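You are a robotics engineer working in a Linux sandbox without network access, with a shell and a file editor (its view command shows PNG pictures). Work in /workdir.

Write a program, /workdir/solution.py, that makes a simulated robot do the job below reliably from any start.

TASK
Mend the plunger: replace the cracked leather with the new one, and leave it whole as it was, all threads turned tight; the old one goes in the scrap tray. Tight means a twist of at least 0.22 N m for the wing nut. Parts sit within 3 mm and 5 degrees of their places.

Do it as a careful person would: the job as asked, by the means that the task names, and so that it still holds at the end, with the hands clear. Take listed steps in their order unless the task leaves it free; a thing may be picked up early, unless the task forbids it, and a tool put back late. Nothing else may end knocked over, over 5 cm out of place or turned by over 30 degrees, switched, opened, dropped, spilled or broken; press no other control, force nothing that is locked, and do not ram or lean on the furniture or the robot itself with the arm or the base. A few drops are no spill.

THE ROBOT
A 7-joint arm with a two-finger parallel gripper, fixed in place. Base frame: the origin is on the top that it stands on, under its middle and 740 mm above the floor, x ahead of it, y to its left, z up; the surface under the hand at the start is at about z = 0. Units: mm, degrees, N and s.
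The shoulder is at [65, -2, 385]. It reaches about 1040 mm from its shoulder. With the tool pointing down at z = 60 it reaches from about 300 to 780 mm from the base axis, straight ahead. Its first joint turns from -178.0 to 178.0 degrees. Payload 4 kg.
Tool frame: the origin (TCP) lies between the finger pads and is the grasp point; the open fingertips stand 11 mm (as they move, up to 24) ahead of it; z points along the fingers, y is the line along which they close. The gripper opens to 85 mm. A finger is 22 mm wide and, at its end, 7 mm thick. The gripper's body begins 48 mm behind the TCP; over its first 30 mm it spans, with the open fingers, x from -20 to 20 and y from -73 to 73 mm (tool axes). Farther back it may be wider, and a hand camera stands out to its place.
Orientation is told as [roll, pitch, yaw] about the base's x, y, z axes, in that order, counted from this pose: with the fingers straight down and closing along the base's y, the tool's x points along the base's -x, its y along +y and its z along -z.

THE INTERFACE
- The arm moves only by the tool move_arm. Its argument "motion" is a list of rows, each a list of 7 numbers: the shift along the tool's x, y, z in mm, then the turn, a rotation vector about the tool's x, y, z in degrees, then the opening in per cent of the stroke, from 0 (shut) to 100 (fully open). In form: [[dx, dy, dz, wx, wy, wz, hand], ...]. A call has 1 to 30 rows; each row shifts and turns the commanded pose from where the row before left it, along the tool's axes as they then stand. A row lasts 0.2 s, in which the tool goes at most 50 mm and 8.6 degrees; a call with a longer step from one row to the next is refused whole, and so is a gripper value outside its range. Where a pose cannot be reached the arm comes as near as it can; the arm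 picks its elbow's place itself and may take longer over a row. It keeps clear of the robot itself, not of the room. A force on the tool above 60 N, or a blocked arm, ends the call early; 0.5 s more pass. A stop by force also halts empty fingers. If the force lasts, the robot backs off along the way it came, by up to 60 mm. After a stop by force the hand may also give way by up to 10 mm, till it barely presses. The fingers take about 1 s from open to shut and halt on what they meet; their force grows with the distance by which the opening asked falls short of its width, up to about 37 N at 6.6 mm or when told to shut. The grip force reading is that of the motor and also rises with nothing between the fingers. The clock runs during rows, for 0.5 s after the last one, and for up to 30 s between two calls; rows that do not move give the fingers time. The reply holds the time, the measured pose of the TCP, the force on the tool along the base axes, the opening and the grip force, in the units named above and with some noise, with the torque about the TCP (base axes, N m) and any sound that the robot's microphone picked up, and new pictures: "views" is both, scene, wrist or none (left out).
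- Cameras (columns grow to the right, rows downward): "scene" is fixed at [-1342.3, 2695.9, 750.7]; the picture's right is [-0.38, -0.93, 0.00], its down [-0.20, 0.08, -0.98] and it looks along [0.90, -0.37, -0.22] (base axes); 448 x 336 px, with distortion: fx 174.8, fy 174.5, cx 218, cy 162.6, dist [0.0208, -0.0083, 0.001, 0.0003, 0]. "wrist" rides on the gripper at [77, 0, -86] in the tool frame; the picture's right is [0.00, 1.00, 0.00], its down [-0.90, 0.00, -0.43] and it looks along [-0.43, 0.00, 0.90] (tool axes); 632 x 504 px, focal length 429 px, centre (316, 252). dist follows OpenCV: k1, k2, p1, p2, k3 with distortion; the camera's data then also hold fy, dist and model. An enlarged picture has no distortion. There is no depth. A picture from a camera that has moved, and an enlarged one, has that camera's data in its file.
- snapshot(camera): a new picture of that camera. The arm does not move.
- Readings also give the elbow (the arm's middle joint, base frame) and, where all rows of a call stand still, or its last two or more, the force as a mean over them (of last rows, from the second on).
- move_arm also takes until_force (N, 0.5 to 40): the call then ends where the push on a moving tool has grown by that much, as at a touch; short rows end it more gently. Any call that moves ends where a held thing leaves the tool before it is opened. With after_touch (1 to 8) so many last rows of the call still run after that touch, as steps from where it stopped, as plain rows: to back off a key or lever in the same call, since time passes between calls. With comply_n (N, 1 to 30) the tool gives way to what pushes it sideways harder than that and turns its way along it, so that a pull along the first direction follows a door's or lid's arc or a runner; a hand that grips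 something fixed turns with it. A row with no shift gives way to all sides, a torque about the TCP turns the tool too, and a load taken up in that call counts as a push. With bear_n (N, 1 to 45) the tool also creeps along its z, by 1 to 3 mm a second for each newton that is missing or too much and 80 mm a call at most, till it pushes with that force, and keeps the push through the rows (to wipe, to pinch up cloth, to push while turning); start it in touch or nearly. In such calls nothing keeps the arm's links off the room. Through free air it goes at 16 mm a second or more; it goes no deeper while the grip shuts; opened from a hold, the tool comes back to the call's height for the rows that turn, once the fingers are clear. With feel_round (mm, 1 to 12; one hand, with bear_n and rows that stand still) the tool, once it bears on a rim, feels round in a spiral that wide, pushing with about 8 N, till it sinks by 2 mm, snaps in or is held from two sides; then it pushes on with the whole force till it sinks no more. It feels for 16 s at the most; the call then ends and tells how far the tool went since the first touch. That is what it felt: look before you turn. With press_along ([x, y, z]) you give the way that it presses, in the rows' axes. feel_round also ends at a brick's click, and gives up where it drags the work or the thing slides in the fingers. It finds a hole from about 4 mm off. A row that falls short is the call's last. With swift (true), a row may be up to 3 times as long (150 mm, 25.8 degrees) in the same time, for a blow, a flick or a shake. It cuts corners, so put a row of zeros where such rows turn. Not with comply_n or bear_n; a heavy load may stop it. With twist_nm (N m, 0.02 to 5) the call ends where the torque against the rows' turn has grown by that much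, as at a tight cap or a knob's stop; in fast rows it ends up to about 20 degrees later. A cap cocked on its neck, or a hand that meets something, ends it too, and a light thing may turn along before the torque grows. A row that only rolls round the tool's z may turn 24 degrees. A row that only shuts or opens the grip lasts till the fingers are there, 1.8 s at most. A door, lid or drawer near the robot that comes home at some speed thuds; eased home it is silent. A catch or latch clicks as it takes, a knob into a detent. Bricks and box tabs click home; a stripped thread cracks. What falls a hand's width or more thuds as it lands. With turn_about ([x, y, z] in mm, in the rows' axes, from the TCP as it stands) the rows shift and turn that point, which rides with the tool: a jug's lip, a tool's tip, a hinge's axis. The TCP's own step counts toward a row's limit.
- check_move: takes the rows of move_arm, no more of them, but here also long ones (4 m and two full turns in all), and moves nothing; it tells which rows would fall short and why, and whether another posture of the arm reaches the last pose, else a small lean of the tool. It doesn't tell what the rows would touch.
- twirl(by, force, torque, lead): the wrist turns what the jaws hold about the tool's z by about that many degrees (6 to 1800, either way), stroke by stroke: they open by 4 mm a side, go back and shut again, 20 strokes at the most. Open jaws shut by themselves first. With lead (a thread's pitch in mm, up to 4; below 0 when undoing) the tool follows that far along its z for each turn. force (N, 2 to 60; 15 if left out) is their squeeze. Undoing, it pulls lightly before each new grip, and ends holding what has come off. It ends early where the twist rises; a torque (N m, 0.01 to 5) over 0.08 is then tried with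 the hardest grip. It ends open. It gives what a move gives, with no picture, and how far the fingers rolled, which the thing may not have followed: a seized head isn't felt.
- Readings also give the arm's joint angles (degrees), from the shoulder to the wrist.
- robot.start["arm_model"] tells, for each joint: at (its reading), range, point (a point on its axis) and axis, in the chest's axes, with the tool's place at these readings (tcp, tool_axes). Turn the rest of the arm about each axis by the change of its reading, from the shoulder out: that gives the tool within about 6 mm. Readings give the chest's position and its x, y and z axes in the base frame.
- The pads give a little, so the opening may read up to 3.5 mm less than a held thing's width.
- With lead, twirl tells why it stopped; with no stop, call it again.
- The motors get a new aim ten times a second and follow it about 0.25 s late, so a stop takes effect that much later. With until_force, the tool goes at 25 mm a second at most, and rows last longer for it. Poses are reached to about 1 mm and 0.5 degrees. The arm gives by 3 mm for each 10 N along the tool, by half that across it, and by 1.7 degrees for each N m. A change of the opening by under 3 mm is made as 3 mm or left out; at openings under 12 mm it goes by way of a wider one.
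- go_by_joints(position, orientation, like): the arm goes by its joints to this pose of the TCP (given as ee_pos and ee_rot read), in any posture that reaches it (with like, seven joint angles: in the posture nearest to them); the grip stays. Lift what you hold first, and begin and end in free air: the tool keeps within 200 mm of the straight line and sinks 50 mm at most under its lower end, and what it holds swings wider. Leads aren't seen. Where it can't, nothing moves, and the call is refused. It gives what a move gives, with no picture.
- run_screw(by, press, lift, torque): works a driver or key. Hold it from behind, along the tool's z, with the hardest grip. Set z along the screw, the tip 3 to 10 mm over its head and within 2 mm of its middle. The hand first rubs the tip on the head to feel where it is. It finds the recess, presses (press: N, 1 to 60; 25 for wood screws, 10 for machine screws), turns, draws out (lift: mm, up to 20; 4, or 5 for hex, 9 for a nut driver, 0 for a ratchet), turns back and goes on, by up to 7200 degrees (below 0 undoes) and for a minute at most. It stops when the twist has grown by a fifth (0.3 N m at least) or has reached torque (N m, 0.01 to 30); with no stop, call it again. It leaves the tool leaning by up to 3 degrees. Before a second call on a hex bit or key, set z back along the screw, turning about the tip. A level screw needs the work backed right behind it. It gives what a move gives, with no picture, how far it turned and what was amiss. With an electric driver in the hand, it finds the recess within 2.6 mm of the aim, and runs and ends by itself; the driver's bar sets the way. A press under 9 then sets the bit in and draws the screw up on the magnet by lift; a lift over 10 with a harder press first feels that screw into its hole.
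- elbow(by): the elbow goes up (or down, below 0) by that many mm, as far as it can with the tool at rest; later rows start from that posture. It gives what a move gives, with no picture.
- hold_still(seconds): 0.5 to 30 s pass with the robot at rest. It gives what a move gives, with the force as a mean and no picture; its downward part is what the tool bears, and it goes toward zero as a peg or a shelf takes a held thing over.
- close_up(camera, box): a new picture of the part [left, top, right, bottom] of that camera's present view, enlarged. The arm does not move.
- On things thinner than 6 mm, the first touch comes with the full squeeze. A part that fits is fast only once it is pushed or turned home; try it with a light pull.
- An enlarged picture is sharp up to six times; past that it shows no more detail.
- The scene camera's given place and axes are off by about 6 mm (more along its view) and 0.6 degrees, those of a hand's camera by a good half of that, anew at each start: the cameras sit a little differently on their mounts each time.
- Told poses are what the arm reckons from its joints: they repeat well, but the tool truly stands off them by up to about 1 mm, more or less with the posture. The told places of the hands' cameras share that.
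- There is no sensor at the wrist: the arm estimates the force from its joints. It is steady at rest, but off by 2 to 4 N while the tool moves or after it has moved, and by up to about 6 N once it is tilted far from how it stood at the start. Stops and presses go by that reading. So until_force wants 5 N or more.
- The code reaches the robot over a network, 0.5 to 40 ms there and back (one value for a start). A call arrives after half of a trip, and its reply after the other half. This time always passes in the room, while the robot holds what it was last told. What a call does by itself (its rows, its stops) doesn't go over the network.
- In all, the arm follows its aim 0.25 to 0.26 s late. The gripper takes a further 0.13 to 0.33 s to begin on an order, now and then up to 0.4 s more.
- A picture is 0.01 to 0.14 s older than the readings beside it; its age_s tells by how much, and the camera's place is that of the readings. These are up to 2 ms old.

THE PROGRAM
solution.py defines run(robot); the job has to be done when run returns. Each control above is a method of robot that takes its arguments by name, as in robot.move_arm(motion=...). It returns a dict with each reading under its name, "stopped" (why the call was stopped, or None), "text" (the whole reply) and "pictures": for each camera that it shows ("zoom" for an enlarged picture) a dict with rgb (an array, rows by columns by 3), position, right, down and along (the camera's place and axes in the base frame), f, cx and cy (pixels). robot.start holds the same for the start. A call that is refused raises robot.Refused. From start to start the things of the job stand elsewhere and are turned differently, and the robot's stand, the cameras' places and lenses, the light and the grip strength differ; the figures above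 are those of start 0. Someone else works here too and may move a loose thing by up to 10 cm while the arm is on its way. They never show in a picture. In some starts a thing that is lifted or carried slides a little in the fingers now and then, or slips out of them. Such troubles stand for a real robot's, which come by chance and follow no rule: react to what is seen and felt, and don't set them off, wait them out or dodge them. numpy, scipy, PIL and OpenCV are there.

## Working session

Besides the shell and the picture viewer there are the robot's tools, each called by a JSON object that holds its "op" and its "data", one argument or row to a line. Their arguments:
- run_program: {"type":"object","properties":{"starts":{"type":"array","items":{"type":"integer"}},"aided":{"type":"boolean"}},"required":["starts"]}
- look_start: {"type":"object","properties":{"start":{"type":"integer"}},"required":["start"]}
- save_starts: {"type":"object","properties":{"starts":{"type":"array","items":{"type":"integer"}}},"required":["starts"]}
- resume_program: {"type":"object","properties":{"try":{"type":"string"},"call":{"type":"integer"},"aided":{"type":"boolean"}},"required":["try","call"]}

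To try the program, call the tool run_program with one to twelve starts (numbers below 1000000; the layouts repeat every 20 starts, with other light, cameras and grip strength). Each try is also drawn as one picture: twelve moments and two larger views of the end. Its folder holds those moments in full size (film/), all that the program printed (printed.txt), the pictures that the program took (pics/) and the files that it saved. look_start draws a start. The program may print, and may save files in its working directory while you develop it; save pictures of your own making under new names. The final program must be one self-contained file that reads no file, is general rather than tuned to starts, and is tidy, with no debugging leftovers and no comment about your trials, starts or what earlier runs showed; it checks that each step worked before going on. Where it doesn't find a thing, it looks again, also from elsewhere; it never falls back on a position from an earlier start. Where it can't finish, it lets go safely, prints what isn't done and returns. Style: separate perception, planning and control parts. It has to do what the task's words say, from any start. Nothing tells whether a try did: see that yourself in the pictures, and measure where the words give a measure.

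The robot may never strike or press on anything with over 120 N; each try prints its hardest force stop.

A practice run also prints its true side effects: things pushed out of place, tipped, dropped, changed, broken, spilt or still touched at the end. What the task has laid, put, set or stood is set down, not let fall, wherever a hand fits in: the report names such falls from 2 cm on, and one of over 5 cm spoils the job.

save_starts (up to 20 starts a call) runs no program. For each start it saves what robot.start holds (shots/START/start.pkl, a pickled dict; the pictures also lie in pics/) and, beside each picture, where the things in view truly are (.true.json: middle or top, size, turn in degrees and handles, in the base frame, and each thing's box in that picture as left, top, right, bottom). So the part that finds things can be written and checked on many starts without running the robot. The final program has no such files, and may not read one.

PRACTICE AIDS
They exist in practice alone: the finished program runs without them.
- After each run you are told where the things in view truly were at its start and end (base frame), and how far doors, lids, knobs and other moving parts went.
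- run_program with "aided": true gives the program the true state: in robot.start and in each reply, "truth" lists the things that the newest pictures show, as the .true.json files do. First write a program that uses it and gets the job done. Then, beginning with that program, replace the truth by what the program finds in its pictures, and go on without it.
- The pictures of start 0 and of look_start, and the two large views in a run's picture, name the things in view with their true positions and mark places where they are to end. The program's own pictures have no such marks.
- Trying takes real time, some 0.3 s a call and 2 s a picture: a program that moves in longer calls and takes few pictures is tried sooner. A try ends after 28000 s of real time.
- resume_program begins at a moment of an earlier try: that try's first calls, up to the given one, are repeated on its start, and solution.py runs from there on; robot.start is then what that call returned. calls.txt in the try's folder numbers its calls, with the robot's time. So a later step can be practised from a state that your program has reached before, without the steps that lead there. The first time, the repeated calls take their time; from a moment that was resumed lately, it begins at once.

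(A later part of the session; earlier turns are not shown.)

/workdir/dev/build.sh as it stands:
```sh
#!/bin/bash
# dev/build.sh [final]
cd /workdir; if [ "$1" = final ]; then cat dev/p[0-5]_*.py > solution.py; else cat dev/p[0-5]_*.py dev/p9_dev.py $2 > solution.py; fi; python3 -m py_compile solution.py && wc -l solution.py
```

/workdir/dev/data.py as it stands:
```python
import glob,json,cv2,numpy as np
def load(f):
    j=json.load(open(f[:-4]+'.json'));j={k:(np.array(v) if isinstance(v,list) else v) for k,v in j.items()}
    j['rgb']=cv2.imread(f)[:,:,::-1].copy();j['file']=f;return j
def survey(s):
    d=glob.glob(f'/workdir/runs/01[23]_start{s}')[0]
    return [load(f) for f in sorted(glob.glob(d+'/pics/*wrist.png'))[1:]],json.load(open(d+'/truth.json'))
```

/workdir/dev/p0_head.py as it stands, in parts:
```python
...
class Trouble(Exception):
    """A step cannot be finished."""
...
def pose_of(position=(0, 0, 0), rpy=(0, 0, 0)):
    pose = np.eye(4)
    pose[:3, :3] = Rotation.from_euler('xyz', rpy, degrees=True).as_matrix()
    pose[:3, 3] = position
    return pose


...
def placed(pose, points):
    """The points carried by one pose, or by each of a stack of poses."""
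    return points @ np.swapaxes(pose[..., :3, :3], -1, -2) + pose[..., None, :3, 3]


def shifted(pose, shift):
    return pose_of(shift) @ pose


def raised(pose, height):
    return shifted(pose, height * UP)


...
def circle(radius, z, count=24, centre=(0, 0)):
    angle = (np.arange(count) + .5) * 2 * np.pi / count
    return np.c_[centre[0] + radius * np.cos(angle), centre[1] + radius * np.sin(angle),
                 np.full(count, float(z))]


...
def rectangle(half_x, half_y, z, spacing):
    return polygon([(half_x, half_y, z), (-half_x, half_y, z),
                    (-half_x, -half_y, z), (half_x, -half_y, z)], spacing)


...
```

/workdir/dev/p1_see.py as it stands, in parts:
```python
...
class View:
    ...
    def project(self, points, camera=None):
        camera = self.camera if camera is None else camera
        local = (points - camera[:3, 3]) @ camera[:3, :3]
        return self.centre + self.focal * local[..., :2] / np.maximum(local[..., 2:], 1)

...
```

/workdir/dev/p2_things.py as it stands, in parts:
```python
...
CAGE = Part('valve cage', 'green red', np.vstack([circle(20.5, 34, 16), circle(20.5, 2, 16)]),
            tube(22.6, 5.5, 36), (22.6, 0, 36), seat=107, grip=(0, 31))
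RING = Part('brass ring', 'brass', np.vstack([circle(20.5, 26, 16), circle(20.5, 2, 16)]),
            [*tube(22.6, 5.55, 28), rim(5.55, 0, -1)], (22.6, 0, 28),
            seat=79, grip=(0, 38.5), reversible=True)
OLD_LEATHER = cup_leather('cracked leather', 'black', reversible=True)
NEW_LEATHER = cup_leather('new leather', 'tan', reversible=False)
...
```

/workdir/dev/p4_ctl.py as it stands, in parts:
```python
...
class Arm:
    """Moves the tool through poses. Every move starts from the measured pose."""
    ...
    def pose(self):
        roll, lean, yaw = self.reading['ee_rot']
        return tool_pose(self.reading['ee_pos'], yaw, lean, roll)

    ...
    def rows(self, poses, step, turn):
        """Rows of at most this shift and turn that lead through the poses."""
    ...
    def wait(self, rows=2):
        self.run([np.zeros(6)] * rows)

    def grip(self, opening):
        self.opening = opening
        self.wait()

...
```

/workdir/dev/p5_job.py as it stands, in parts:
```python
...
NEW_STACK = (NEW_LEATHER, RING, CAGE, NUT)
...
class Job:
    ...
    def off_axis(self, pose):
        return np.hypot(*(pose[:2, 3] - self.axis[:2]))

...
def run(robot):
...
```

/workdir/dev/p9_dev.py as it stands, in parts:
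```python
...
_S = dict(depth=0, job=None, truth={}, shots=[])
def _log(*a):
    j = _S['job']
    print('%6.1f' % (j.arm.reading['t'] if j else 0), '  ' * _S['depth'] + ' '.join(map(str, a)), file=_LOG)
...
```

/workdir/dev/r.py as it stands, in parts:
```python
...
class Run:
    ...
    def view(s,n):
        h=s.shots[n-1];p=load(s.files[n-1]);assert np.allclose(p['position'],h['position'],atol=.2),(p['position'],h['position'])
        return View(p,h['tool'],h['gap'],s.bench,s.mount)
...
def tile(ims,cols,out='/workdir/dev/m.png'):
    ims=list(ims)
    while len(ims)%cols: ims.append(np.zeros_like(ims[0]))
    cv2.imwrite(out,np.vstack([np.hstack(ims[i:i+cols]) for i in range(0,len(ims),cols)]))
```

{"op": "run_program", "data": {
  "starts": [100,101,102,103,104,105,106,107,108,109,110,111],
  "aided": false
}}

```text
start 100: the program ran to its end; ended at 640 s after 432 calls; force stops 0; side effects: none; picture: runs/028_start100/film.png
truly, at the start (base frame, mm): new leather middle [731.0, 336.0, 10.0], turned -98.0 degrees; brass ring middle [550.0, 380.0, 93.0], turned 180.0 degrees; valve cage middle [550.0, 380.0, 125.0], turned 180.0 degrees; wing nut middle [550.0, 380.0, 155.0], turned 180.0 degrees; cracked leather middle [550.0, 380.0, 85.0], turned 180.0 degrees; scrap tin top [310.0, 380.0, 4.0], turned 180.0 degrees
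truly, at the end (base frame, mm): new leather middle [550.0, 380.0, 84.0], turned -179.0 degrees; brass ring middle [550.0, 380.0, 93.0], turned 179.0 degrees; valve cage middle [550.0, 380.0, 125.0], turned -179.0 degrees; wing nut middle [550.0, 380.0, 155.0], turned -161.0 degrees; cracked leather middle [311.0, 383.0, 14.0], turned 32.0 degrees; scrap tin top [310.0, 380.0, 4.0], turned 180.0 degrees; leaflet middle [653.0, 103.0, 133.0], turned 170.0 degrees; scrap tray middle [310.0, 380.0, 13.0], turned 180.0 degrees; press block middle [750.0, 580.0, 11.0], turned 168.0 degrees
The plunger is mended.

start 101: the program ran to its end; ended at 613 s after 414 calls; force stops 0; side effects: none; picture: runs/028_start101/film.png
truly, at the start (base frame, mm): new leather middle [509.0, 269.0, 10.0], turned 101.0 degrees; brass ring middle [339.0, 368.0, 93.0], turned 45.0 degrees; valve cage middle [339.0, 368.0, 125.0], turned 45.0 degrees; wing nut middle [339.0, 368.0, 155.0], turned 45.0 degrees; cracked leather middle [339.0, 368.0, 85.0], turned 45.0 degrees; scrap tin top [509.0, 537.0, 4.0], turned 45.0 degrees
truly, at the end (base frame, mm): new leather middle [339.0, 368.0, 84.0], turned -44.0 degrees; brass ring middle [340.0, 368.0, 93.0], turned 45.0 degrees; valve cage middle [340.0, 367.0, 125.0], turned 45.0 degrees; wing nut middle [339.0, 368.0, 155.0], turned 27.0 degrees; cracked leather middle [511.0, 537.0, 14.0], turned -179.0 degrees; scrap tin top [509.0, 537.0, 4.0], turned 45.0 degrees; scrap tray middle [509.0, 537.0, 13.0], turned 45.0 degrees; leaflet middle [30.0, 479.0, 133.0], turned 65.0 degrees; press block middle [339.0, 85.0, 11.0], turned 33.0 degrees
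The plunger is mended.

start 102: the program ran to its end; ended at 627 s after 420 calls; force stops 0; side effects: none; picture: runs/028_start102/film.png
truly, at the start (base frame, mm): new leather middle [735.0, -37.0, 10.0], turned -93.0 degrees; brass ring middle [552.0, -14.0, 93.0], turned 135.0 degrees; valve cage middle [552.0, -14.0, 125.0], turned 135.0 degrees; wing nut middle [552.0, -14.0, 155.0], turned 135.0 degrees; cracked leather middle [552.0, -14.0, 85.0], turned 135.0 degrees; scrap tin top [382.0, 156.0, 4.0], turned 135.0 degrees; leaflet middle [459.0, -329.0, 133.0], turned 140.0 degrees
truly, at the end (base frame, mm): new leather middle [552.0, -14.0, 84.0], turned 148.0 degrees; brass ring middle [552.0, -14.0, 93.0], turned 133.0 degrees; valve cage middle [551.0, -14.0, 125.0], turned 133.0 degrees; wing nut middle [552.0, -14.0, 155.0], turned 159.0 degrees; cracked leather middle [383.0, 155.0, 14.0], turned 115.0 degrees; scrap tin top [382.0, 156.0, 4.0], turned 135.0 degrees; scrap tray middle [382.0, 156.0, 13.0], turned 135.0 degrees; leaflet middle [459.0, -329.0, 133.0], turned 140.0 degrees; press block middle [834.0, -14.0, 11.0], turned 123.0 degrees
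The plunger is mended.

start 103: the program ran to its end; ended at 599 s after 411 calls; force stops 0; side effects: none; picture: runs/028_start103/film.png
truly, at the start (base frame, mm): new leather middle [455.0, 523.0, 10.0], turned -50.0 degrees; brass ring middle [400.0, 380.0, 93.0], turned 180.0 degrees; valve cage middle [400.0, 380.0, 125.0], turned 180.0 degrees; cracked leather middle [400.0, 380.0, 85.0], turned 180.0 degrees; scrap tin top [160.0, 380.0, 4.0], turned 180.0 degrees; scrap tray middle [160.0, 380.0, 13.0], turned 180.0 degrees
truly, at the end (base frame, mm): new leather middle [400.0, 380.0, 84.0], turned -70.0 degrees; brass ring middle [401.0, 379.0, 93.0], turned 178.0 degrees; valve cage middle [399.0, 380.0, 125.0], turned 179.0 degrees; wing nut middle [400.0, 380.0, 155.0], turned -155.0 degrees; cracked leather middle [162.0, 381.0, 14.0], turned 173.0 degrees; scrap tin top [160.0, 381.0, 4.0], turned -180.0 degrees; leaflet middle [472.0, 94.0, 133.0], turned -179.0 degrees; scrap tray middle [160.0, 381.0, 13.0], turned -180.0 degrees; press block middle [600.0, 580.0, 11.0], turned 168.0 degrees
The plunger is mended.

start 104: the program ran to its end; ended at 578 s after 400 calls; force stops 0; side effects: none; picture: runs/028_start104/film.png
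truly, at the start (base frame, mm): new leather middle [682.0, 322.0, 10.0], turned 72.0 degrees; brass ring middle [500.0, 280.0, 93.0], turned 180.0 degrees; valve cage middle [500.0, 280.0, 125.0], turned 180.0 degrees; wing nut middle [500.0, 280.0, 155.0], turned 180.0 degrees; cracked leather middle [500.0, 280.0, 85.0], turned 180.0 degrees; scrap tin top [260.0, 280.0, 4.0], turned 180.0 degrees; scrap tray middle [260.0, 280.0, 13.0], turned 180.0 degrees
truly, at the end (base frame, mm): new leather middle [500.0, 280.0, 84.0], turned 61.0 degrees; brass ring middle [501.0, 280.0, 93.0], turned 180.0 degrees; valve cage middle [500.0, 279.0, 125.0], turned -180.0 degrees; wing nut middle [500.0, 280.0, 155.0], turned -168.0 degrees; cracked leather middle [260.0, 278.0, 14.0], turned 169.0 degrees; scrap tin top [260.0, 280.0, 4.0], turned 180.0 degrees; leaflet middle [672.0, 80.0, 133.0], turned -172.0 degrees; scrap tray middle [260.0, 280.0, 13.0], turned 180.0 degrees; press block middle [700.0, 480.0, 11.0], turned 168.0 degrees
The plunger is mended.

start 105: the program ran to its end; ended at 602 s after 416 calls; force stops 0; side effects: none; picture: runs/028_start105/film.png
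truly, at the start (base frame, mm): new leather middle [545.0, 424.0, 10.0], turned 94.0 degrees; brass ring middle [450.0, 330.0, 93.0], turned 180.0 degrees; valve cage middle [450.0, 330.0, 125.0], turned 180.0 degrees; wing nut middle [450.0, 330.0, 155.0], turned 180.0 degrees; cracked leather middle [450.0, 330.0, 85.0], turned 180.0 degrees; scrap tin top [210.0, 330.0, 4.0], turned 180.0 degrees; scrap tray middle [210.0, 330.0, 13.0], turned 180.0 degrees
truly, at the end (base frame, mm): new leather middle [450.0, 330.0, 84.0], turned -44.0 degrees; brass ring middle [450.0, 330.0, 93.0], turned 178.0 degrees; valve cage middle [451.0, 330.0, 125.0], turned -179.0 degrees; wing nut middle [450.0, 330.0, 155.0], turned -169.0 degrees; cracked leather middle [211.0, 330.0, 14.0], turned 141.0 degrees; scrap tin top [210.0, 330.0, 4.0], turned 180.0 degrees; scrap tray middle [210.0, 330.0, 13.0], turned 180.0 degrees; leaflet middle [583.0, 14.0, 133.0], turned -162.0 degrees; press block middle [650.0, 530.0, 11.0], turned 168.0 degrees
The plunger is mended.

start 106: the program ran to its end; ended at 581 s after 411 calls; force stops 0; side effects: none; picture: runs/028_start106/film.png
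truly, at the start (base frame, mm): new leather middle [579.0, 367.0, 10.0], turned 172.0 degrees; brass ring middle [450.0, 330.0, 93.0], turned 180.0 degrees; valve cage middle [450.0, 330.0, 125.0], turned 180.0 degrees; wing nut middle [450.0, 330.0, 155.0], turned 180.0 degrees; cracked leather middle [450.0, 330.0, 85.0], turned 180.0 degrees; scrap tin top [210.0, 330.0, 4.0], turned 180.0 degrees; scrap tray middle [210.0, 330.0, 13.0], turned 180.0 degrees
truly, at the end (base frame, mm): new leather middle [450.0, 329.0, 84.0], turned -148.0 degrees; brass ring middle [451.0, 329.0, 93.0], turned 172.0 degrees; valve cage middle [450.0, 329.0, 125.0], turned -179.0 degrees; wing nut middle [450.0, 330.0, 155.0], turned -168.0 degrees; cracked leather middle [210.0, 332.0, 14.0], turned 150.0 degrees; scrap tin top [210.0, 330.0, 4.0], turned 180.0 degrees; leaflet middle [663.0, 132.0, 133.0], turned 176.0 degrees; scrap tray middle [210.0, 330.0, 13.0], turned 180.0 degrees; press block middle [650.0, 530.0, 11.0], turned 168.0 degrees
The plunger is mended.

start 107: the program ran to its end; ended at 572 s after 395 calls; force stops 0; side effects: none; picture: runs/028_start107/film.png
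truly, at the start (base frame, mm): new leather middle [631.0, 351.0, 10.0], turned 125.0 degrees; brass ring middle [450.0, 380.0, 93.0], turned 180.0 degrees; valve cage middle [450.0, 380.0, 125.0], turned 180.0 degrees; wing nut middle [450.0, 380.0, 155.0], turned 180.0 degrees; cracked leather middle [450.0, 380.0, 85.0], turned 180.0 degrees; scrap tin top [210.0, 380.0, 4.0], turned 180.0 degrees; leaflet middle [661.0, 171.0, 133.0], turned 174.0 degrees
truly, at the end (base frame, mm): new leather middle [451.0, 380.0, 84.0], turned 165.0 degrees; brass ring middle [451.0, 380.0, 93.0], turned 175.0 degrees; valve cage middle [450.0, 380.0, 125.0], turned -178.0 degrees; wing nut middle [450.0, 380.0, 155.0], turned -152.0 degrees; cracked leather middle [212.0, 379.0, 14.0], turned 156.0 degrees; scrap tin top [210.0, 380.0, 4.0], turned 180.0 degrees; leaflet middle [661.0, 171.0, 133.0], turned 174.0 degrees; scrap tray middle [210.0, 380.0, 13.0], turned 180.0 degrees
The plunger is mended.

start 108: the program ran to its end; ended at 636 s after 437 calls; force stops 0; side effects: none; picture: runs/028_start108/film.png
truly, at the start (base frame, mm): new leather middle [559.0, -86.0, 10.0], turned 147.0 degrees; brass ring middle [622.0, 85.0, 93.0], turned 45.0 degrees; valve cage middle [622.0, 85.0, 125.0], turned 45.0 degrees; wing nut middle [622.0, 85.0, 155.0], turned 45.0 degrees; cracked leather middle [622.0, 85.0, 85.0], turned 45.0 degrees; scrap tin top [792.0, 255.0, 4.0], turned 45.0 degrees; leaflet middle [375.0, 133.0, 133.0], turned 39.0 degrees
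truly, at the end (base frame, mm): new leather middle [623.0, 85.0, 84.0], turned 94.0 degrees; brass ring middle [622.0, 85.0, 93.0], turned 53.0 degrees; valve cage middle [622.0, 84.0, 125.0], turned 44.0 degrees; wing nut middle [622.0, 85.0, 155.0], turned -16.0 degrees; cracked leather middle [794.0, 256.0, 14.0], turned 37.0 degrees; scrap tin top [792.0, 255.0, 4.0], turned 45.0 degrees; leaflet middle [375.0, 133.0, 133.0], turned 39.0 degrees; scrap tray middle [792.0, 255.0, 13.0], turned 45.0 degrees
Trouble with the new leather: it slipped out of the fingers.
The plunger is mended.

start 109: the program ran to its end; ended at 574 s after 391 calls; force stops 0; side effects: none; picture: runs/028_start109/film.png
truly, at the start (base frame, mm): new leather middle [513.0, 434.0, 10.0], turned -55.0 degrees; brass ring middle [450.0, 280.0, 93.0], turned 180.0 degrees; valve cage middle [450.0, 280.0, 125.0], turned 180.0 degrees; wing nut middle [450.0, 280.0, 155.0], turned 180.0 degrees; cracked leather middle [450.0, 280.0, 85.0], turned 180.0 degrees; scrap tin top [210.0, 280.0, 4.0], turned 180.0 degrees; leaflet middle [480.0, 19.0, 133.0], turned 162.0 degrees
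truly, at the end (base frame, mm): new leather middle [450.0, 279.0, 84.0], turned -93.0 degrees; brass ring middle [450.0, 280.0, 93.0], turned 178.0 degrees; valve cage middle [451.0, 279.0, 125.0], turned -179.0 degrees; wing nut middle [450.0, 280.0, 155.0], turned -173.0 degrees; cracked leather middle [209.0, 278.0, 14.0], turned 155.0 degrees; scrap tin top [210.0, 280.0, 4.0], turned 180.0 degrees; leaflet middle [480.0, 19.0, 133.0], turned 162.0 degrees; scrap tray middle [210.0, 280.0, 13.0], turned 180.0 degrees; press block middle [650.0, 480.0, 11.0], turned 168.0 degrees
The plunger is mended.

start 110: the program ran to its end; ended at 742 s after 510 calls; force stops 0; side effects: none; picture: runs/028_start110/film.png
truly, at the start (base frame, mm): brass ring middle [550.0, 70.0, 93.0], turned 0.0 degrees; valve cage middle [550.0, 70.0, 125.0], turned 0.0 degrees; wing nut middle [550.0, 70.0, 155.0], turned 0.0 degrees; cracked leather middle [550.0, 70.0, 85.0], turned 0.0 degrees; scrap tin top [790.0, 70.0, 4.0], turned 0.0 degrees; leaflet middle [363.0, 347.0, 133.0], turned -18.0 degrees
truly, at the end (base frame, mm): new leather middle [550.0, 70.0, 84.0], turned -124.0 degrees; brass ring middle [549.0, 70.0, 93.0], turned 22.0 degrees; valve cage middle [550.0, 69.0, 125.0], turned 11.0 degrees; wing nut middle [550.0, 70.0, 155.0], turned -47.0 degrees; cracked leather middle [789.0, 71.0, 14.0], turned -135.0 degrees; scrap tin top [790.0, 70.0, 4.0], turned 0.0 degrees; scrap tray middle [790.0, 70.0, 13.0], turned 0.0 degrees; leaflet middle [363.0, 347.0, 133.0], turned -18.0 degrees
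Trouble with the wing nut: it slipped out of the fingers.
Trouble with the valve cage: it slipped out of the fingers.
Trouble with the brass ring: it slipped out of the fingers.
Trouble with the wing nut: it slipped out of the fingers.
The plunger is mended.

start 111: the program ran to its end; ended at 592 s after 402 calls; force stops 0; side effects: none; picture: runs/028_start111/film.png
truly, at the start (base frame, mm): new leather middle [501.0, 29.0, 10.0], turned -113.0 degrees; brass ring middle [622.0, 156.0, 93.0], turned 45.0 degrees; valve cage middle [622.0, 156.0, 125.0], turned 45.0 degrees; wing nut middle [622.0, 156.0, 155.0], turned 45.0 degrees; cracked leather middle [622.0, 156.0, 85.0], turned 45.0 degrees; scrap tin top [792.0, 325.0, 4.0], turned 45.0 degrees; press block middle [622.0, -127.0, 11.0], turned 33.0 degrees
truly, at the end (base frame, mm): new leather middle [622.0, 156.0, 84.0], turned -58.0 degrees; brass ring middle [623.0, 155.0, 93.0], turned 45.0 degrees; valve cage middle [622.0, 155.0, 125.0], turned 44.0 degrees; wing nut middle [622.0, 156.0, 155.0], turned -8.0 degrees; cracked leather middle [792.0, 326.0, 14.0], turned 70.0 degrees; scrap tin top [792.0, 325.0, 4.0], turned 45.0 degrees; leaflet middle [449.0, 311.0, 133.0], turned 38.0 degrees; scrap tray middle [792.0, 325.0, 13.0], turned 45.0 degrees
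The plunger is mended.
```

View /workdir/runs/028_start110/film.png

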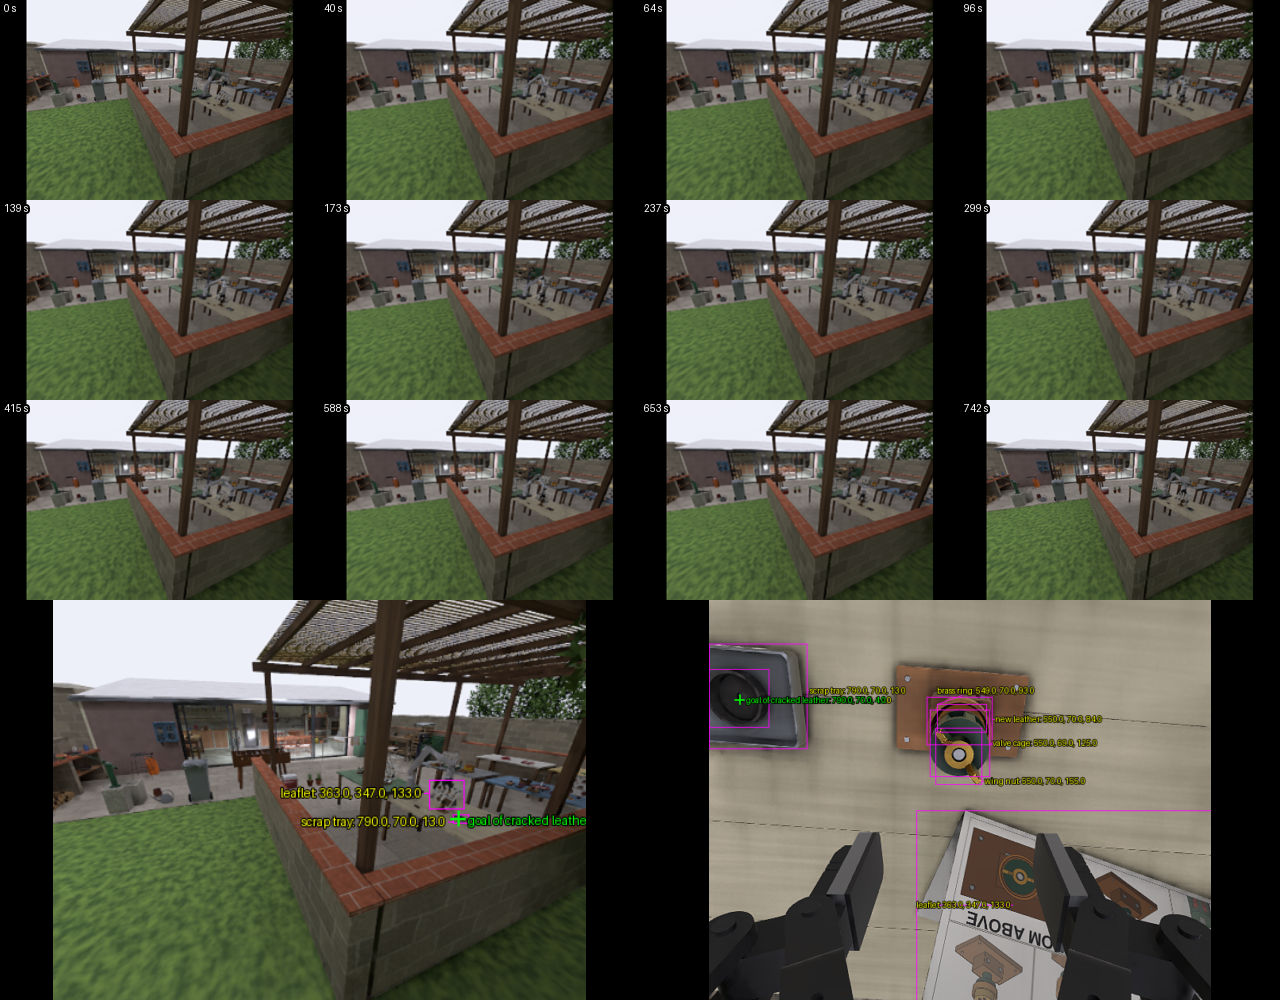

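```bash
cd /workdir; cp solution.py dev/old/final_028.py; ls runs/028_start110 runs/028_start110/film; tail -12 runs/028_start110/calls.txt | cut -c1-250
```

```text
runs/028_start110:
calls.txt
film
film.png
pics
printed.txt
solution.py

runs/028_start110/film:
00_0s.png
01_40s.png
02_64s.png
03_96s.png
04_139s.png
05_173s.png
06_237s.png
07_299s.png
08_415s.png
09_588s.png
10_653s.png
11_742s.png
499 726.3 s move_arm
500 728.1 s move_arm
501 733.5 s move_arm
502 734.4 s move_arm
503 735.3 s move_arm
504 736.3 s move_arm
505 737.2 s move_arm
506 739.0 s move_arm
507 740.3 s move_arm
508 740.3 s snapshot
509 740.4 s check_move
510 741.9 s move_arm
```

```bash
cd /workdir; cat > dev/x6.py <<'E'


# fault injection (practice only): drops over the tray and onto the stud
_I = dict(todo=None)
def _todo(self):
    if _I['todo'] is None:
        r = self.robot.start
        _I['rng'] = rng = np.random.default_rng(int(abs(r['ee_pos'][0] * 10 + r['pictures']['wrist']['rgb'].sum())))
        _I['todo'] = {OLD_LEATHER.name, *rng.choice([p.name for p in (CAGE, RING, NEW_LEATHER)], 2, replace=False)}
    return _I['todo']
def _drop(self):
    j = _S['job']; _I['todo'].discard(j.part.name)
    keep = self.opening
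    self.grip(72); self.wait(4)
    if j.part is not OLD_LEATHER: self.run(self.rows([raised(self.pose, 35)], 30, 8))
    self.grip(keep)
    print('DROP', j.part.name, (self.pose @ j.hold)[:3, 3].round())
    _log('DROP', j.part.name)
    raise Trouble('it slipped out of the fingers')
_follow = Arm.follow
def _f(self, poses, step=35.):
    j = _S['job']
    if j.hold is not None and j.part is OLD_LEATHER and j.part.name in _todo(self) and step == 15 and poses \
            and np.linalg.norm((poses[-1] @ j.hold)[:2, 3] - j.tray[:2, 3]) < 12 and (poses[-1] @ j.hold)[2, 3] < 40:
        self.run(self.rows([shifted(self.pose, np.r_[_I['rng'].uniform(-20, 20, 2), 10])], 30, 8))
        _drop(self)
    return _follow(self, poses, step)
Arm.follow = _f
_approach = Arm.approach
def _a(self, pose):
    j = _S['job']
    if j.hold is not None and j.part in NEW_STACK[:3] and j.part.name in _todo(self) and j.off_axis(self.pose @ j.hold) < 3 and (self.pose @ j.hold)[2, 3] > 155 and pose[2, 3] < self.pose[2, 3] - 20:
        _approach(self, raised(self.pose, -_I['rng'].uniform(0, 14)))
        _drop(self)
    return _approach(self, pose)
Arm.approach = _a
E
dev/build.sh dev dev/x6.py
```

```text
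1894 solution.py
```

{"op": "run_program", "data": {
  "starts": [60,62,65,68,72,73,75,78],
  "aided": true
}}

```text
start 60: the program ran to its end; ended at 797 s after 554 calls; force stops 0; side effects: none; picture: runs/029_start60/film.png
truly, at the start (base frame, mm): new leather middle [731.0, 336.0, 10.0], turned -98.0 degrees; leaflet middle [653.0, 103.0, 133.0], turned 170.0 degrees
truly, at the end (base frame, mm): new leather middle [550.0, 379.0, 84.0], turned -179.0 degrees; brass ring middle [551.0, 380.0, 93.0], turned 166.0 degrees; valve cage middle [550.0, 380.0, 125.0], turned 180.0 degrees; wing nut middle [550.0, 380.0, 155.0], turned -168.0 degrees; cracked leather middle [310.0, 381.0, 14.0], turned 128.0 degrees; leaflet middle [653.0, 103.0, 133.0], turned 170.0 degrees; scrap tray middle [310.0, 380.0, 13.0], turned 180.0 degrees; press block middle [750.0, 580.0, 11.0], turned 168.0 degrees
DROP cracked leather [303. 394.  80.]
Trouble with the cracked leather: it slipped out of the fingers.
DROP new leather [550. 380. 193.]
Trouble with the new leather: it slipped out of the fingers.
DROP valve cage [551. 380. 196.]
Trouble with the valve cage: it slipped out of the fingers.
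The plunger is mended.
END 797.3

start 62: the program ran to its end; ended at 776 s after 546 calls; force stops 0; side effects: none; picture: runs/029_start62/film.png
truly, at the start (base frame, mm): new leather middle [735.0, -37.0, 10.0], turned -93.0 degrees; brass ring middle [552.0, -14.0, 93.0], turned 135.0 degrees; valve cage middle [552.0, -14.0, 125.0], turned 135.0 degrees; wing nut middle [552.0, -14.0, 155.0], turned 135.0 degrees; cracked leather middle [552.0, -14.0, 85.0], turned 135.0 degrees; scrap tin top [382.0, 156.0, 4.0], turned 135.0 degrees; leaflet middle [459.0, -329.0, 133.0], turned 140.0 degrees; scrap tray middle [382.0, 156.0, 13.0], turned 135.0 degrees; press block middle [834.0, -14.0, 11.0], turned 123.0 degrees
truly, at the end (base frame, mm): new leather middle [552.0, -15.0, 84.0], turned -20.0 degrees; brass ring middle [552.0, -14.0, 93.0], turned 136.0 degrees; valve cage middle [552.0, -15.0, 125.0], turned 135.0 degrees; wing nut middle [552.0, -14.0, 155.0], turned 166.0 degrees; cracked leather middle [384.0, 157.0, 14.0], turned 78.0 degrees; scrap tin top [382.0, 156.0, 4.0], turned 135.0 degrees; scrap tray middle [382.0, 156.0, 13.0], turned 135.0 degrees; leaflet middle [459.0, -329.0, 133.0], turned 140.0 degrees
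DROP cracked leather [385. 152.  78.]
Trouble with the cracked leather: it slipped out of the fingers.
DROP new leather [552. -15. 196.]
Trouble with the new leather: it slipped out of the fingers.
DROP brass ring [553. -14. 194.]
Trouble with the brass ring: it slipped out of the fingers.
The plunger is mended.
END 775.5

start 65: the program ran to its end; ended at 790 s after 576 calls; force stops 0; side effects: none; picture: runs/029_start65/film.png
truly, at the start (base frame, mm): new leather middle [545.0, 424.0, 10.0], turned 94.0 degrees; brass ring middle [450.0, 330.0, 93.0], turned 180.0 degrees; valve cage middle [450.0, 330.0, 125.0], turned 180.0 degrees; wing nut middle [450.0, 330.0, 155.0], turned 180.0 degrees; cracked leather middle [450.0, 330.0, 85.0], turned 180.0 degrees; scrap tin top [210.0, 330.0, 4.0], turned 180.0 degrees; scrap tray middle [210.0, 330.0, 13.0], turned 180.0 degrees
truly, at the end (base frame, mm): new leather middle [451.0, 330.0, 84.0], turned -13.0 degrees; brass ring middle [450.0, 331.0, 93.0], turned 178.0 degrees; valve cage middle [450.0, 330.0, 125.0], turned -178.0 degrees; wing nut middle [450.0, 330.0, 155.0], turned -173.0 degrees; cracked leather middle [212.0, 332.0, 14.0], turned 125.0 degrees; scrap tin top [210.0, 330.0, 4.0], turned 180.0 degrees; scrap tray middle [210.0, 330.0, 13.0], turned 180.0 degrees; leaflet middle [583.0, 14.0, 133.0], turned -162.0 degrees; press block middle [650.0, 530.0, 11.0], turned 168.0 degrees
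DROP cracked leather [199. 317.  79.]
Trouble with the cracked leather: it slipped out of the fingers.
Trouble with the new leather: the fingers did not close on it.
DROP new leather [451. 330. 189.]
Trouble with the new leather: it slipped out of the fingers.
DROP valve cage [451. 330. 184.]
Trouble with the valve cage: it slipped out of the fingers.
The plunger is mended.
END 790.2

start 68: the program ran to its end; ended at 846 s after 618 calls; force stops 0; side effects: none; picture: runs/029_start68/film.png
truly, at the start (base frame, mm): new leather middle [559.0, -86.0, 10.0], turned 147.0 degrees; brass ring middle [622.0, 85.0, 93.0], turned 45.0 degrees; valve cage middle [622.0, 85.0, 125.0], turned 45.0 degrees; wing nut middle [622.0, 85.0, 155.0], turned 45.0 degrees; cracked leather middle [622.0, 85.0, 85.0], turned 45.0 degrees; scrap tin top [792.0, 254.0, 4.0], turned 45.0 degrees; leaflet middle [375.0, 133.0, 133.0], turned 39.0 degrees; press block middle [622.0, -198.0, 11.0], turned 33.0 degrees
truly, at the end (base frame, mm): new leather middle [622.0, 85.0, 84.0], turned 102.0 degrees; brass ring middle [623.0, 84.0, 93.0], turned 111.0 degrees; valve cage middle [622.0, 85.0, 125.0], turned 44.0 degrees; wing nut middle [622.0, 85.0, 155.0], turned -19.0 degrees; cracked leather middle [794.0, 254.0, 14.0], turned 53.0 degrees; scrap tin top [792.0, 254.0, 4.0], turned 45.0 degrees; leaflet middle [375.0, 133.0, 133.0], turned 39.0 degrees; scrap tray middle [792.0, 254.0, 13.0], turned 45.0 degrees
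Trouble with the wing nut: it slipped out of the fingers.
Trouble with the brass ring: it slipped out of the fingers.
DROP cracked leather [798. 262.  79.]
Trouble with the cracked leather: it slipped out of the fingers.
DROP new leather [622.  85. 192.]
Trouble with the new leather: it slipped out of the fingers.
DROP brass ring [621.  85. 189.]
Trouble with the brass ring: it slipped out of the fingers.
Trouble with the brass ring: it slipped out of the fingers.
The plunger is mended.
END 846.3

start 72: the program ran to its end; ended at 826 s after 598 calls; force stops 0; side effects: plunger cup old was dropped, not set down; picture: runs/029_start72/film.png
truly, at the start (base frame, mm): new leather middle [217.0, 615.0, 10.0], turned -26.0 degrees; brass ring middle [269.0, 438.0, 93.0], turned 45.0 degrees; valve cage middle [269.0, 438.0, 125.0], turned 45.0 degrees; wing nut middle [269.0, 438.0, 155.0], turned 45.0 degrees; cracked leather middle [269.0, 438.0, 85.0], turned 45.0 degrees; scrap tin top [439.0, 608.0, 4.0], turned 45.0 degrees; leaflet middle [-48.0, 491.0, 133.0], turned 38.0 degrees; press block middle [269.0, 156.0, 11.0], turned 33.0 degrees
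truly, at the end (base frame, mm): new leather middle [268.0, 439.0, 84.0], turned 175.0 degrees; brass ring middle [269.0, 439.0, 93.0], turned -16.0 degrees; valve cage middle [268.0, 438.0, 125.0], turned 43.0 degrees; wing nut middle [269.0, 438.0, 155.0], turned 42.0 degrees; scrap tin top [438.0, 607.0, 4.0], turned 45.0 degrees; scrap tray middle [438.0, 607.0, 13.0], turned 45.0 degrees; leaflet middle [-48.0, 491.0, 133.0], turned 38.0 degrees; press block middle [269.0, 156.0, 11.0], turned 33.0 degrees
DROP cracked leather [419. 601.  79.]
Trouble with the cracked leather: it slipped out of the fingers.
Trouble with the cracked leather: the open fingers met something on the way down.
DROP brass ring [268. 438. 194.]
Trouble with the brass ring: it slipped out of the fingers.
Trouble with the brass ring: it slipped out of the fingers.
DROP valve cage [268. 438. 188.]
Trouble with the valve cage: it slipped out of the fingers.
The plunger is mended.
END 825.9

start 73: the program ran to its end; ended at 786 s after 558 calls; force stops 0; side effects: none; picture: runs/029_start73/film.png
truly, at the start (base frame, mm): new leather middle [700.0, 280.0, 10.0], turned -5.0 degrees; brass ring middle [500.0, 280.0, 93.0], turned 180.0 degrees; valve cage middle [500.0, 280.0, 125.0], turned 180.0 degrees; wing nut middle [500.0, 280.0, 155.0], turned 180.0 degrees; cracked leather middle [500.0, 280.0, 85.0], turned 180.0 degrees; scrap tin top [260.0, 280.0, 4.0], turned 180.0 degrees; leaflet middle [450.0, -38.0, 133.0], turned 161.0 degrees
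truly, at the end (base frame, mm): new leather middle [500.0, 279.0, 84.0], turned -14.0 degrees; brass ring middle [500.0, 279.0, 93.0], turned 104.0 degrees; valve cage middle [501.0, 280.0, 125.0], turned -180.0 degrees; wing nut middle [500.0, 280.0, 155.0], turned 162.0 degrees; cracked leather middle [260.0, 281.0, 14.0], turned 144.0 degrees; scrap tin top [260.0, 280.0, 4.0], turned 180.0 degrees; scrap tray middle [260.0, 280.0, 13.0], turned 180.0 degrees; leaflet middle [450.0, -38.0, 133.0], turned 161.0 degrees; press block middle [700.0, 480.0, 11.0], turned 168.0 degrees
DROP cracked leather [256. 282.  80.]
Trouble with the cracked leather: it slipped out of the fingers.
DROP brass ring [500. 279. 187.]
Trouble with the brass ring: it slipped out of the fingers.
DROP valve cage [499. 280. 192.]
Trouble with the valve cage: it slipped out of the fingers.
The plunger is mended.
END 785.5

start 75: the program ran to its end; ended at 789 s after 551 calls; force stops 0; side effects: none; picture: runs/029_start75/film.png
truly, at the start (base frame, mm): new leather middle [570.0, 479.0, 10.0], turned 107.0 degrees; brass ring middle [550.0, 380.0, 93.0], turned 180.0 degrees; valve cage middle [550.0, 380.0, 125.0], turned 180.0 degrees; wing nut middle [550.0, 380.0, 155.0], turned 180.0 degrees; cracked leather middle [550.0, 380.0, 85.0], turned 180.0 degrees; leaflet middle [659.0, 139.0, 133.0], turned -175.0 degrees; scrap tray middle [310.0, 380.0, 13.0], turned 180.0 degrees
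truly, at the end (base frame, mm): new leather middle [550.0, 380.0, 84.0], turned 136.0 degrees; brass ring middle [550.0, 380.0, 93.0], turned -177.0 degrees; valve cage middle [551.0, 379.0, 125.0], turned -179.0 degrees; wing nut middle [550.0, 380.0, 155.0], turned -167.0 degrees; cracked leather middle [313.0, 381.0, 14.0], turned 158.0 degrees; scrap tin top [310.0, 380.0, 4.0], turned 180.0 degrees; leaflet middle [659.0, 139.0, 133.0], turned -175.0 degrees; scrap tray middle [310.0, 380.0, 13.0], turned 180.0 degrees; press block middle [750.0, 580.0, 11.0], turned 168.0 degrees
DROP cracked leather [304. 366.  79.]
Trouble with the cracked leather: it slipped out of the fingers.
DROP new leather [550. 379. 195.]
Trouble with the new leather: it slipped out of the fingers.
DROP valve cage [551. 379. 183.]
Trouble with the valve cage: it slipped out of the fingers.
The plunger is mended.
END 789.3

start 78: the program ran to its end; ended at 777 s after 540 calls; force stops 0; side effects: none; picture: runs/029_start78/film.png
truly, at the start (base frame, mm): new leather middle [805.0, 360.0, 10.0], turned 9.0 degrees; brass ring middle [500.0, 380.0, 93.0], turned 180.0 degrees; valve cage middle [500.0, 380.0, 125.0], turned 180.0 degrees; wing nut middle [500.0, 380.0, 155.0], turned 180.0 degrees; cracked leather middle [500.0, 380.0, 85.0], turned 180.0 degrees; scrap tin top [260.0, 380.0, 4.0], turned 180.0 degrees; scrap tray middle [260.0, 380.0, 13.0], turned 180.0 degrees
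truly, at the end (base frame, mm): new leather middle [500.0, 379.0, 84.0], turned 37.0 degrees; brass ring middle [500.0, 379.0, 93.0], turned -143.0 degrees; valve cage middle [501.0, 380.0, 125.0], turned -179.0 degrees; wing nut middle [500.0, 380.0, 155.0], turned -167.0 degrees; cracked leather middle [260.0, 382.0, 14.0], turned 152.0 degrees; scrap tin top [260.0, 380.0, 4.0], turned 180.0 degrees; leaflet middle [649.0, 119.0, 133.0], turned -162.0 degrees; scrap tray middle [260.0, 380.0, 13.0], turned 180.0 degrees; press block middle [700.0, 580.0, 11.0], turned 168.0 degrees
DROP cracked leather [251. 380.  79.]
Trouble with the cracked leather: it slipped out of the fingers.
DROP new leather [500. 378. 183.]
Trouble with the new leather: it slipped out of the fingers.
DROP brass ring [501. 379. 184.]
Trouble with the brass ring: it slipped out of the fingers.
The plunger is mended.
END 777.1
```

```bash
cd /workdir; python3 dev/sm.py '029_start72' ; python3 dev/sm.py '029_start65'; awk '/DROP cracked/{f=1} f{print; n++} n>60{exit}' runs/029_start72/log.txt | cut -c1-230
```

```text
029_start72 
  276.8 remove cracked: !!'it slipped out of the fingers' free_hand find fallen#42(t0.2 f0.73 true z4.0 t0)
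  331.7 remove cracked: !!'the open fingers met something on the way down' free_hand find fallen#47(t0.6 f0.64 true z4.0 t0)
  365.6 add new lea: z75/t0
  403.0 add brass r: !!'it slipped out of the fingers' free_hand find find_on_stud
  461.9 add brass r: !!'it slipped out of the fingers' free_hand find fallen#69(t0.3 f0.73 true z0.0 t0)
  492.4 add brass r: z139/t0 feel z79/t0
  534.4 add valve c: !!'it slipped out of the fingers' free_hand find find_on_stud
  592.2 add valve c: z132/t1 feel z110/t0 feel z107/t0
  640.1 add wing nu: z152/t0
  screw: 0.29 0.23 0.41 0.62 0.75 0.79 0.98
029_start65 
  263.0 remove cracked: !!'it slipped out of the fingers' free_hand find fallen#41(t0.7 f0.84 true z4.0 t0)
  311.9 remove cracked: settle#43(t0.0 f0.52 true z4.0 t0)
  342.5 add new lea: settle#50(t0.0 f0.00 true z0.0 t0) !!'the fingers did not close on it' free_hand find fallen#54(t0.2 f0.76 true z0.0 t0)
  373.4 add new lea: !!'it slipped out of the fingers' free_hand find find_on_stud
  446.7 add new lea: z138/t1 feel z75/t0
  478.7 add brass r: z79/t0
  508.1 add valve c: !!'it slipped out of the fingers' free_hand find find_on_stud
  559.7 add valve c: z109/t1 feel z107/t0
  602.2 add wing nu: z152/t0
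  screw: 0.25 0.33 0.73 0.68 0.72 0.89 1.39
 316.3     DROP cracked leather
 316.3     !! set_down Trouble('it slipped out of the fingers')
 316.3   !! remove Trouble('it slipped out of the fingers')
 316.3 > free_hand 
 319.5   grip 70.40  -> None [420.7, 597.1, 103.3] [0.1, 37.8, -65.8] F[0.0, 1.8, 0.4] Mz -0.04 gap 70.3/0 J[38, 66, -12, 68, -40, 41, 102]
 320.8 > find cracked leather 
 322.1   grip 85.00  -> None [439.2, 603.1, 93.1] [0.1, 37.7, -65.8] F[-0.4, 0.7, 0.8] Mz 0.04 gap 85.1/0 J[39, 68, -10, 63, -40, 44, 101]
 322.1   > reach . a viewpoint 
 324.3     travel .  -> True [459.1, 516.3, 255.6] [-0.4, 37.9, -65.1] F[0.0, 2.1, 1.3] Mz -0.09 gap 85.1/0 J[31, 50, -8, 70, -37, 58, 99]
 324.3   = spots_of #39 cracked leather [[410.22 603.93  15.  ]]  TRUE [418.0, 601.0] z0 4.0 yaw 170.0 tilt 0 0.0s
 324.3   > reach . a viewpoint 
 326.1     travel .  -> True [435.6, 551.1, 123.0] [0.3, 38.2, -63.7] F[-0.3, 0.4, 0.1] Mz 0.04 gap 85.1/0 J[34, 62, -12, 72, -41, 44, 107]
 326.1   > reach . a viewpoint 
 328.2     travel .  -> True [412.0, 613.4, 139.4] [-0.2, 4.8, -94.5] F[-0.3, 0.7, 0.3] Mz 0.12 gap 85.1/0 J[66, 68, 24, 43, -26, 69, 37]
 328.2   > reach . a viewpoint 
 331.7     travel .  -> True [369.6, 607.0, 132.7] [0.4, -10.3, -4.3] F[-1.3, 2.0, -0.3] Mz 0.11 gap 85.1/0 J[73, 64, 16, 53, -5, 61, 112]
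 331.7   = fallen_part #42 cracked leather (P([417.58 600.59   2.13] tilt 0.2 yaw -0), 0.73)  TRUE [418.0, 601.0] z0 4.0 yaw 170.0 tilt 0 1.9s
 331.7   > remember cracked leather P([417.58 600.59   2.13] tilt 0.2 yaw -0) 
 331.7 > remove cracked leather
 331.7   > pick_up 
 335.2     grip 70.40  -> None [368.9, 606.8, 132.2] [0.3, -10.2, -4.3] F[-1.3, 1.9, -0.1] Mz 0.17 gap 70.3/0 J[73, 64, 16, 52, -5, 61, 112]
 335.2     > reach . it 
 338.1       travel .  -> True [417.5, 600.6, 83.3] [0.0, 2.0, -75.0] F[-1.3, 1.1, -0.7] Mz 0.19 gap 70.3/0 J[65, 73, 22, 41, -24, 68, 56]
 338.1     = settle_part #43 cracked leather (P([416.98 601.14   4.  ] tilt 0.0 yaw -0), 0.88)  TRUE [418.0, 601.0] z0 4.0 yaw 170.0 tilt 0 0.0s
 341.3       ~ stopped in row 7: the force on the tool changed by as much as was asked; the commanded pose now lies on the row's line, as far along as the tool got
 341.3     approach P([417.03 600.97  24.11] tilt 178.0 yaw 105)  -> True [416.7, 600.9, 35.0] [-0.1, 2.0, -74.9] F[0.7, -0.3, 2.1] Mz 0.21 gap 70.3/1 J[64, 77, 21, 40, -24, 64, 56]
 342.4       ~ stopped in row 3: the force on the tool changed by as much as was asked; the commanded pose now lies on the row's line, as far along as the tool got
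 342.4     approach P([417.03 600.97  24.11] tilt 178.0 yaw 105)  -> True [416.9, 601.2, 34.8] [-0.3, 2.0, -74.8] F[1.0, -0.4, 0.2] Mz 0.24 gap 70.3/1 J[64, 77, 20, 40, -24, 65, 56]
 343.7       ~ stopped in row 3: the force on the tool changed by as much as was asked; the commanded pose now lies on the row's line, as far along as the tool got
 343.7     approach P([417.03 600.97  24.11] tilt 178.0 yaw 105)  -> True [416.9, 600.9, 34.9] [-0.2, 2.0, -74.8] F[0.5, 1.4, 0.6] Mz 0.19 gap 70.3/0 J[64, 77, 20, 40, -24, 64, 56]
 343.7     !! pick_up Trouble('the open fingers met something on the way down')
 343.7   !! remove Trouble('the open fingers met something on the way down')
 343.7 > free_hand 
 346.4   grip 70.40  -> None [416.7, 601.0, 34.9] [-0.2, 2.0, -74.9] F[0.8, 2.1, 0.4] Mz 0.17 gap 70.3/0 J[64, 77, 20, 40, -24, 64, 56]
 347.9 > find cracked leather 
 349.2   grip 85.00  -> None [416.5, 600.6, 83.7] [0.0, 2.1, -75.3] F[-0.6, 0.5, -0.1] Mz 0.01 gap 85.1/0 J[64, 72, 20, 41, -22, 68, 55]
 349.2   > reach . a viewpoint 
 351.4     travel .  -> True [415.6, 582.0, 271.7] [0.1, 21.9, -94.9] F[-0.5, 1.7, 0.0] Mz 0.08 gap 85.1/0 J[63, 45, 18, 70, -32, 52, 50]
 351.4   = spots_of #44 cracked leather [[414.12 603.15  15.  ] [410.76 563.71  15.  ]]  TRUE [418.0, 600.0] z0 4.0 yaw 170.0 tilt 0 0.0s
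 351.4   > reach . a viewpoint 
 353.0     travel .  -> True [412.6, 575.9, 135.1] [0.0, 21.7, -94.4] F[-0.7, 0.5, 0.7] Mz 0.06 gap 85.1/0 J[60, 54, 12, 78, -38, 35, 60]
 353.0   > reach . a viewpoint 
 356.9     travel .  -> True [452.2, 523.2, 101.6] [0.2, 55.3, -64.4] F[-0.7, 2.0, 0.0] Mz -0.14 gap 85.1/0 J[23, 71, -15, 74, -58, 51, 132]
 356.9   > reach . a viewpoint 
 359.9     travel .  -> True [379.5, 625.9, 131.2] [0.0, -10.3, -34.3] F[0.3, 0.9, 0.7] Mz 0.17 gap 85.1/0 J[72, 74, 23, 28, -12, 80, 83]
 359.9   = fallen_part #47 cracked leather (P([418.11 599.33   1.59] tilt 0.6 yaw 0), 0.64)  TRUE [418.0, 600.0] z0 4.0 yaw 170.0 tilt 0 1.8s
 359.9   > remember cracked leather P([418.11 599.33   1.59] tilt 0.6 yaw 0) 
 359.9 > add new leather
 359.9   > pick_up 
 363.3     grip 70.40  -> None [379.7, 626.1, 131.7] [0.0, -10.2, -34.4] F[0.5, 1.2, 0.8] Mz 0.09 gap 70.3/0 J[72, 74, 23, 28, -12, 81, 83]
 363.3     > reach . it 
 365.6       travel .  -> True [226.1, 616.2, 90.1] [0.0, 38.0, -34.7] F[-0.8, 1.1, -0.5] Mz -0.19 gap 70.3/0 J[54, 66, -8, 70, -41, 51, 117]
 365.6     = settle_part #48 new leather (P([216.9  614.49  -0.  ] tilt 0.0 yaw -0), 1.00)  TRUE [217.0, 615.0] z0 0.0 yaw -26.0 tilt 0 0.0s
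 365.6     > remember new leather P([216.9  614.49  -0.  ] tilt 0.0 yaw -0) 
 365.6 > add new leather
 365.6   > pick_up 
 366.9     grip 70.40  -> None [225.9, 616.1, 89.7] [-0.1, 37.9, -34.7] F[-0.9, 0.9, -0.4] Mz -0.16 gap 70.3/0 J[54, 66, -8, 70, -41, 51, 117]
 366.9     > reach . it 
 367.9       travel .  -> True [219.5, 612.5, 89.5] [0.0, 37.9, -34.7] F[-0.7, 1.9, 0.4] Mz -0.08 gap 70.3/0 J[54, 65, -8, 72, -42, 50, 118]
 367.9     = settle_part #49 new leather (P([216.33 614.94  -0.  ] tilt 0.0 yaw -0), 1.00)  TRUE [217.0, 615.0] z0 0.0 yaw -26.0 tilt 0 0.0s
 371.0     approach P([218.8  613.24  24.5 ] tilt 142.0 yaw 146)  -> False [218.8, 613.9, 25.1] [-0.2, 38.0, -34.2] F[-0.5, 1.4, -0.1] Mz 0.3 gap 70.3/0 J[53, 73, -10, 68, -41, 47, 120]
```

```bash
cd /workdir; python3 - <<'E'
import sys;sys.path.insert(0,'dev')
from r import *
R=Run('029_start72')
for n in ('scrap tin','scrap tray'):
    for s in R.shots:
        if n in s['truth']: print(s['truth'][n]);break
T=pose_of((439,608,0),(0,0,45));ims=[]
for n in (40,42,43,46):
    v=R.view(n);im=np.ascontiguousarray(v._rgb[:,:,::-1]);im=(255*(im/255.)**.7).astype(np.uint8)
    for half,z,c in (((65,50),25,(0,0,255)),((59,44),4,(0,255,0))):
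        for q in v.project(placed(T,rectangle(*half,z,6))): cv2.circle(im,tuple(q.round().astype(int)),1,c,-1)
    ims.append(im)
tile(ims,2)
E
grep -n "find_tray" runs/029_start72/log.txt | head
```

```text
{'name': 'scrap tin', 'top': [439.0, 608.0, 4.0], 'size': [124.0, 94.0], 'yaw': 45.0}
{'name': 'scrap tray', 'centre': [439.0, 608.0, 13.0], 'size': [130.0, 100.0, 25.0], 'yaw': 45.0, 'tilt': 0, 'foot_top_z': [0.0, 25.0]}
150: 296.4   > find_tray 
```

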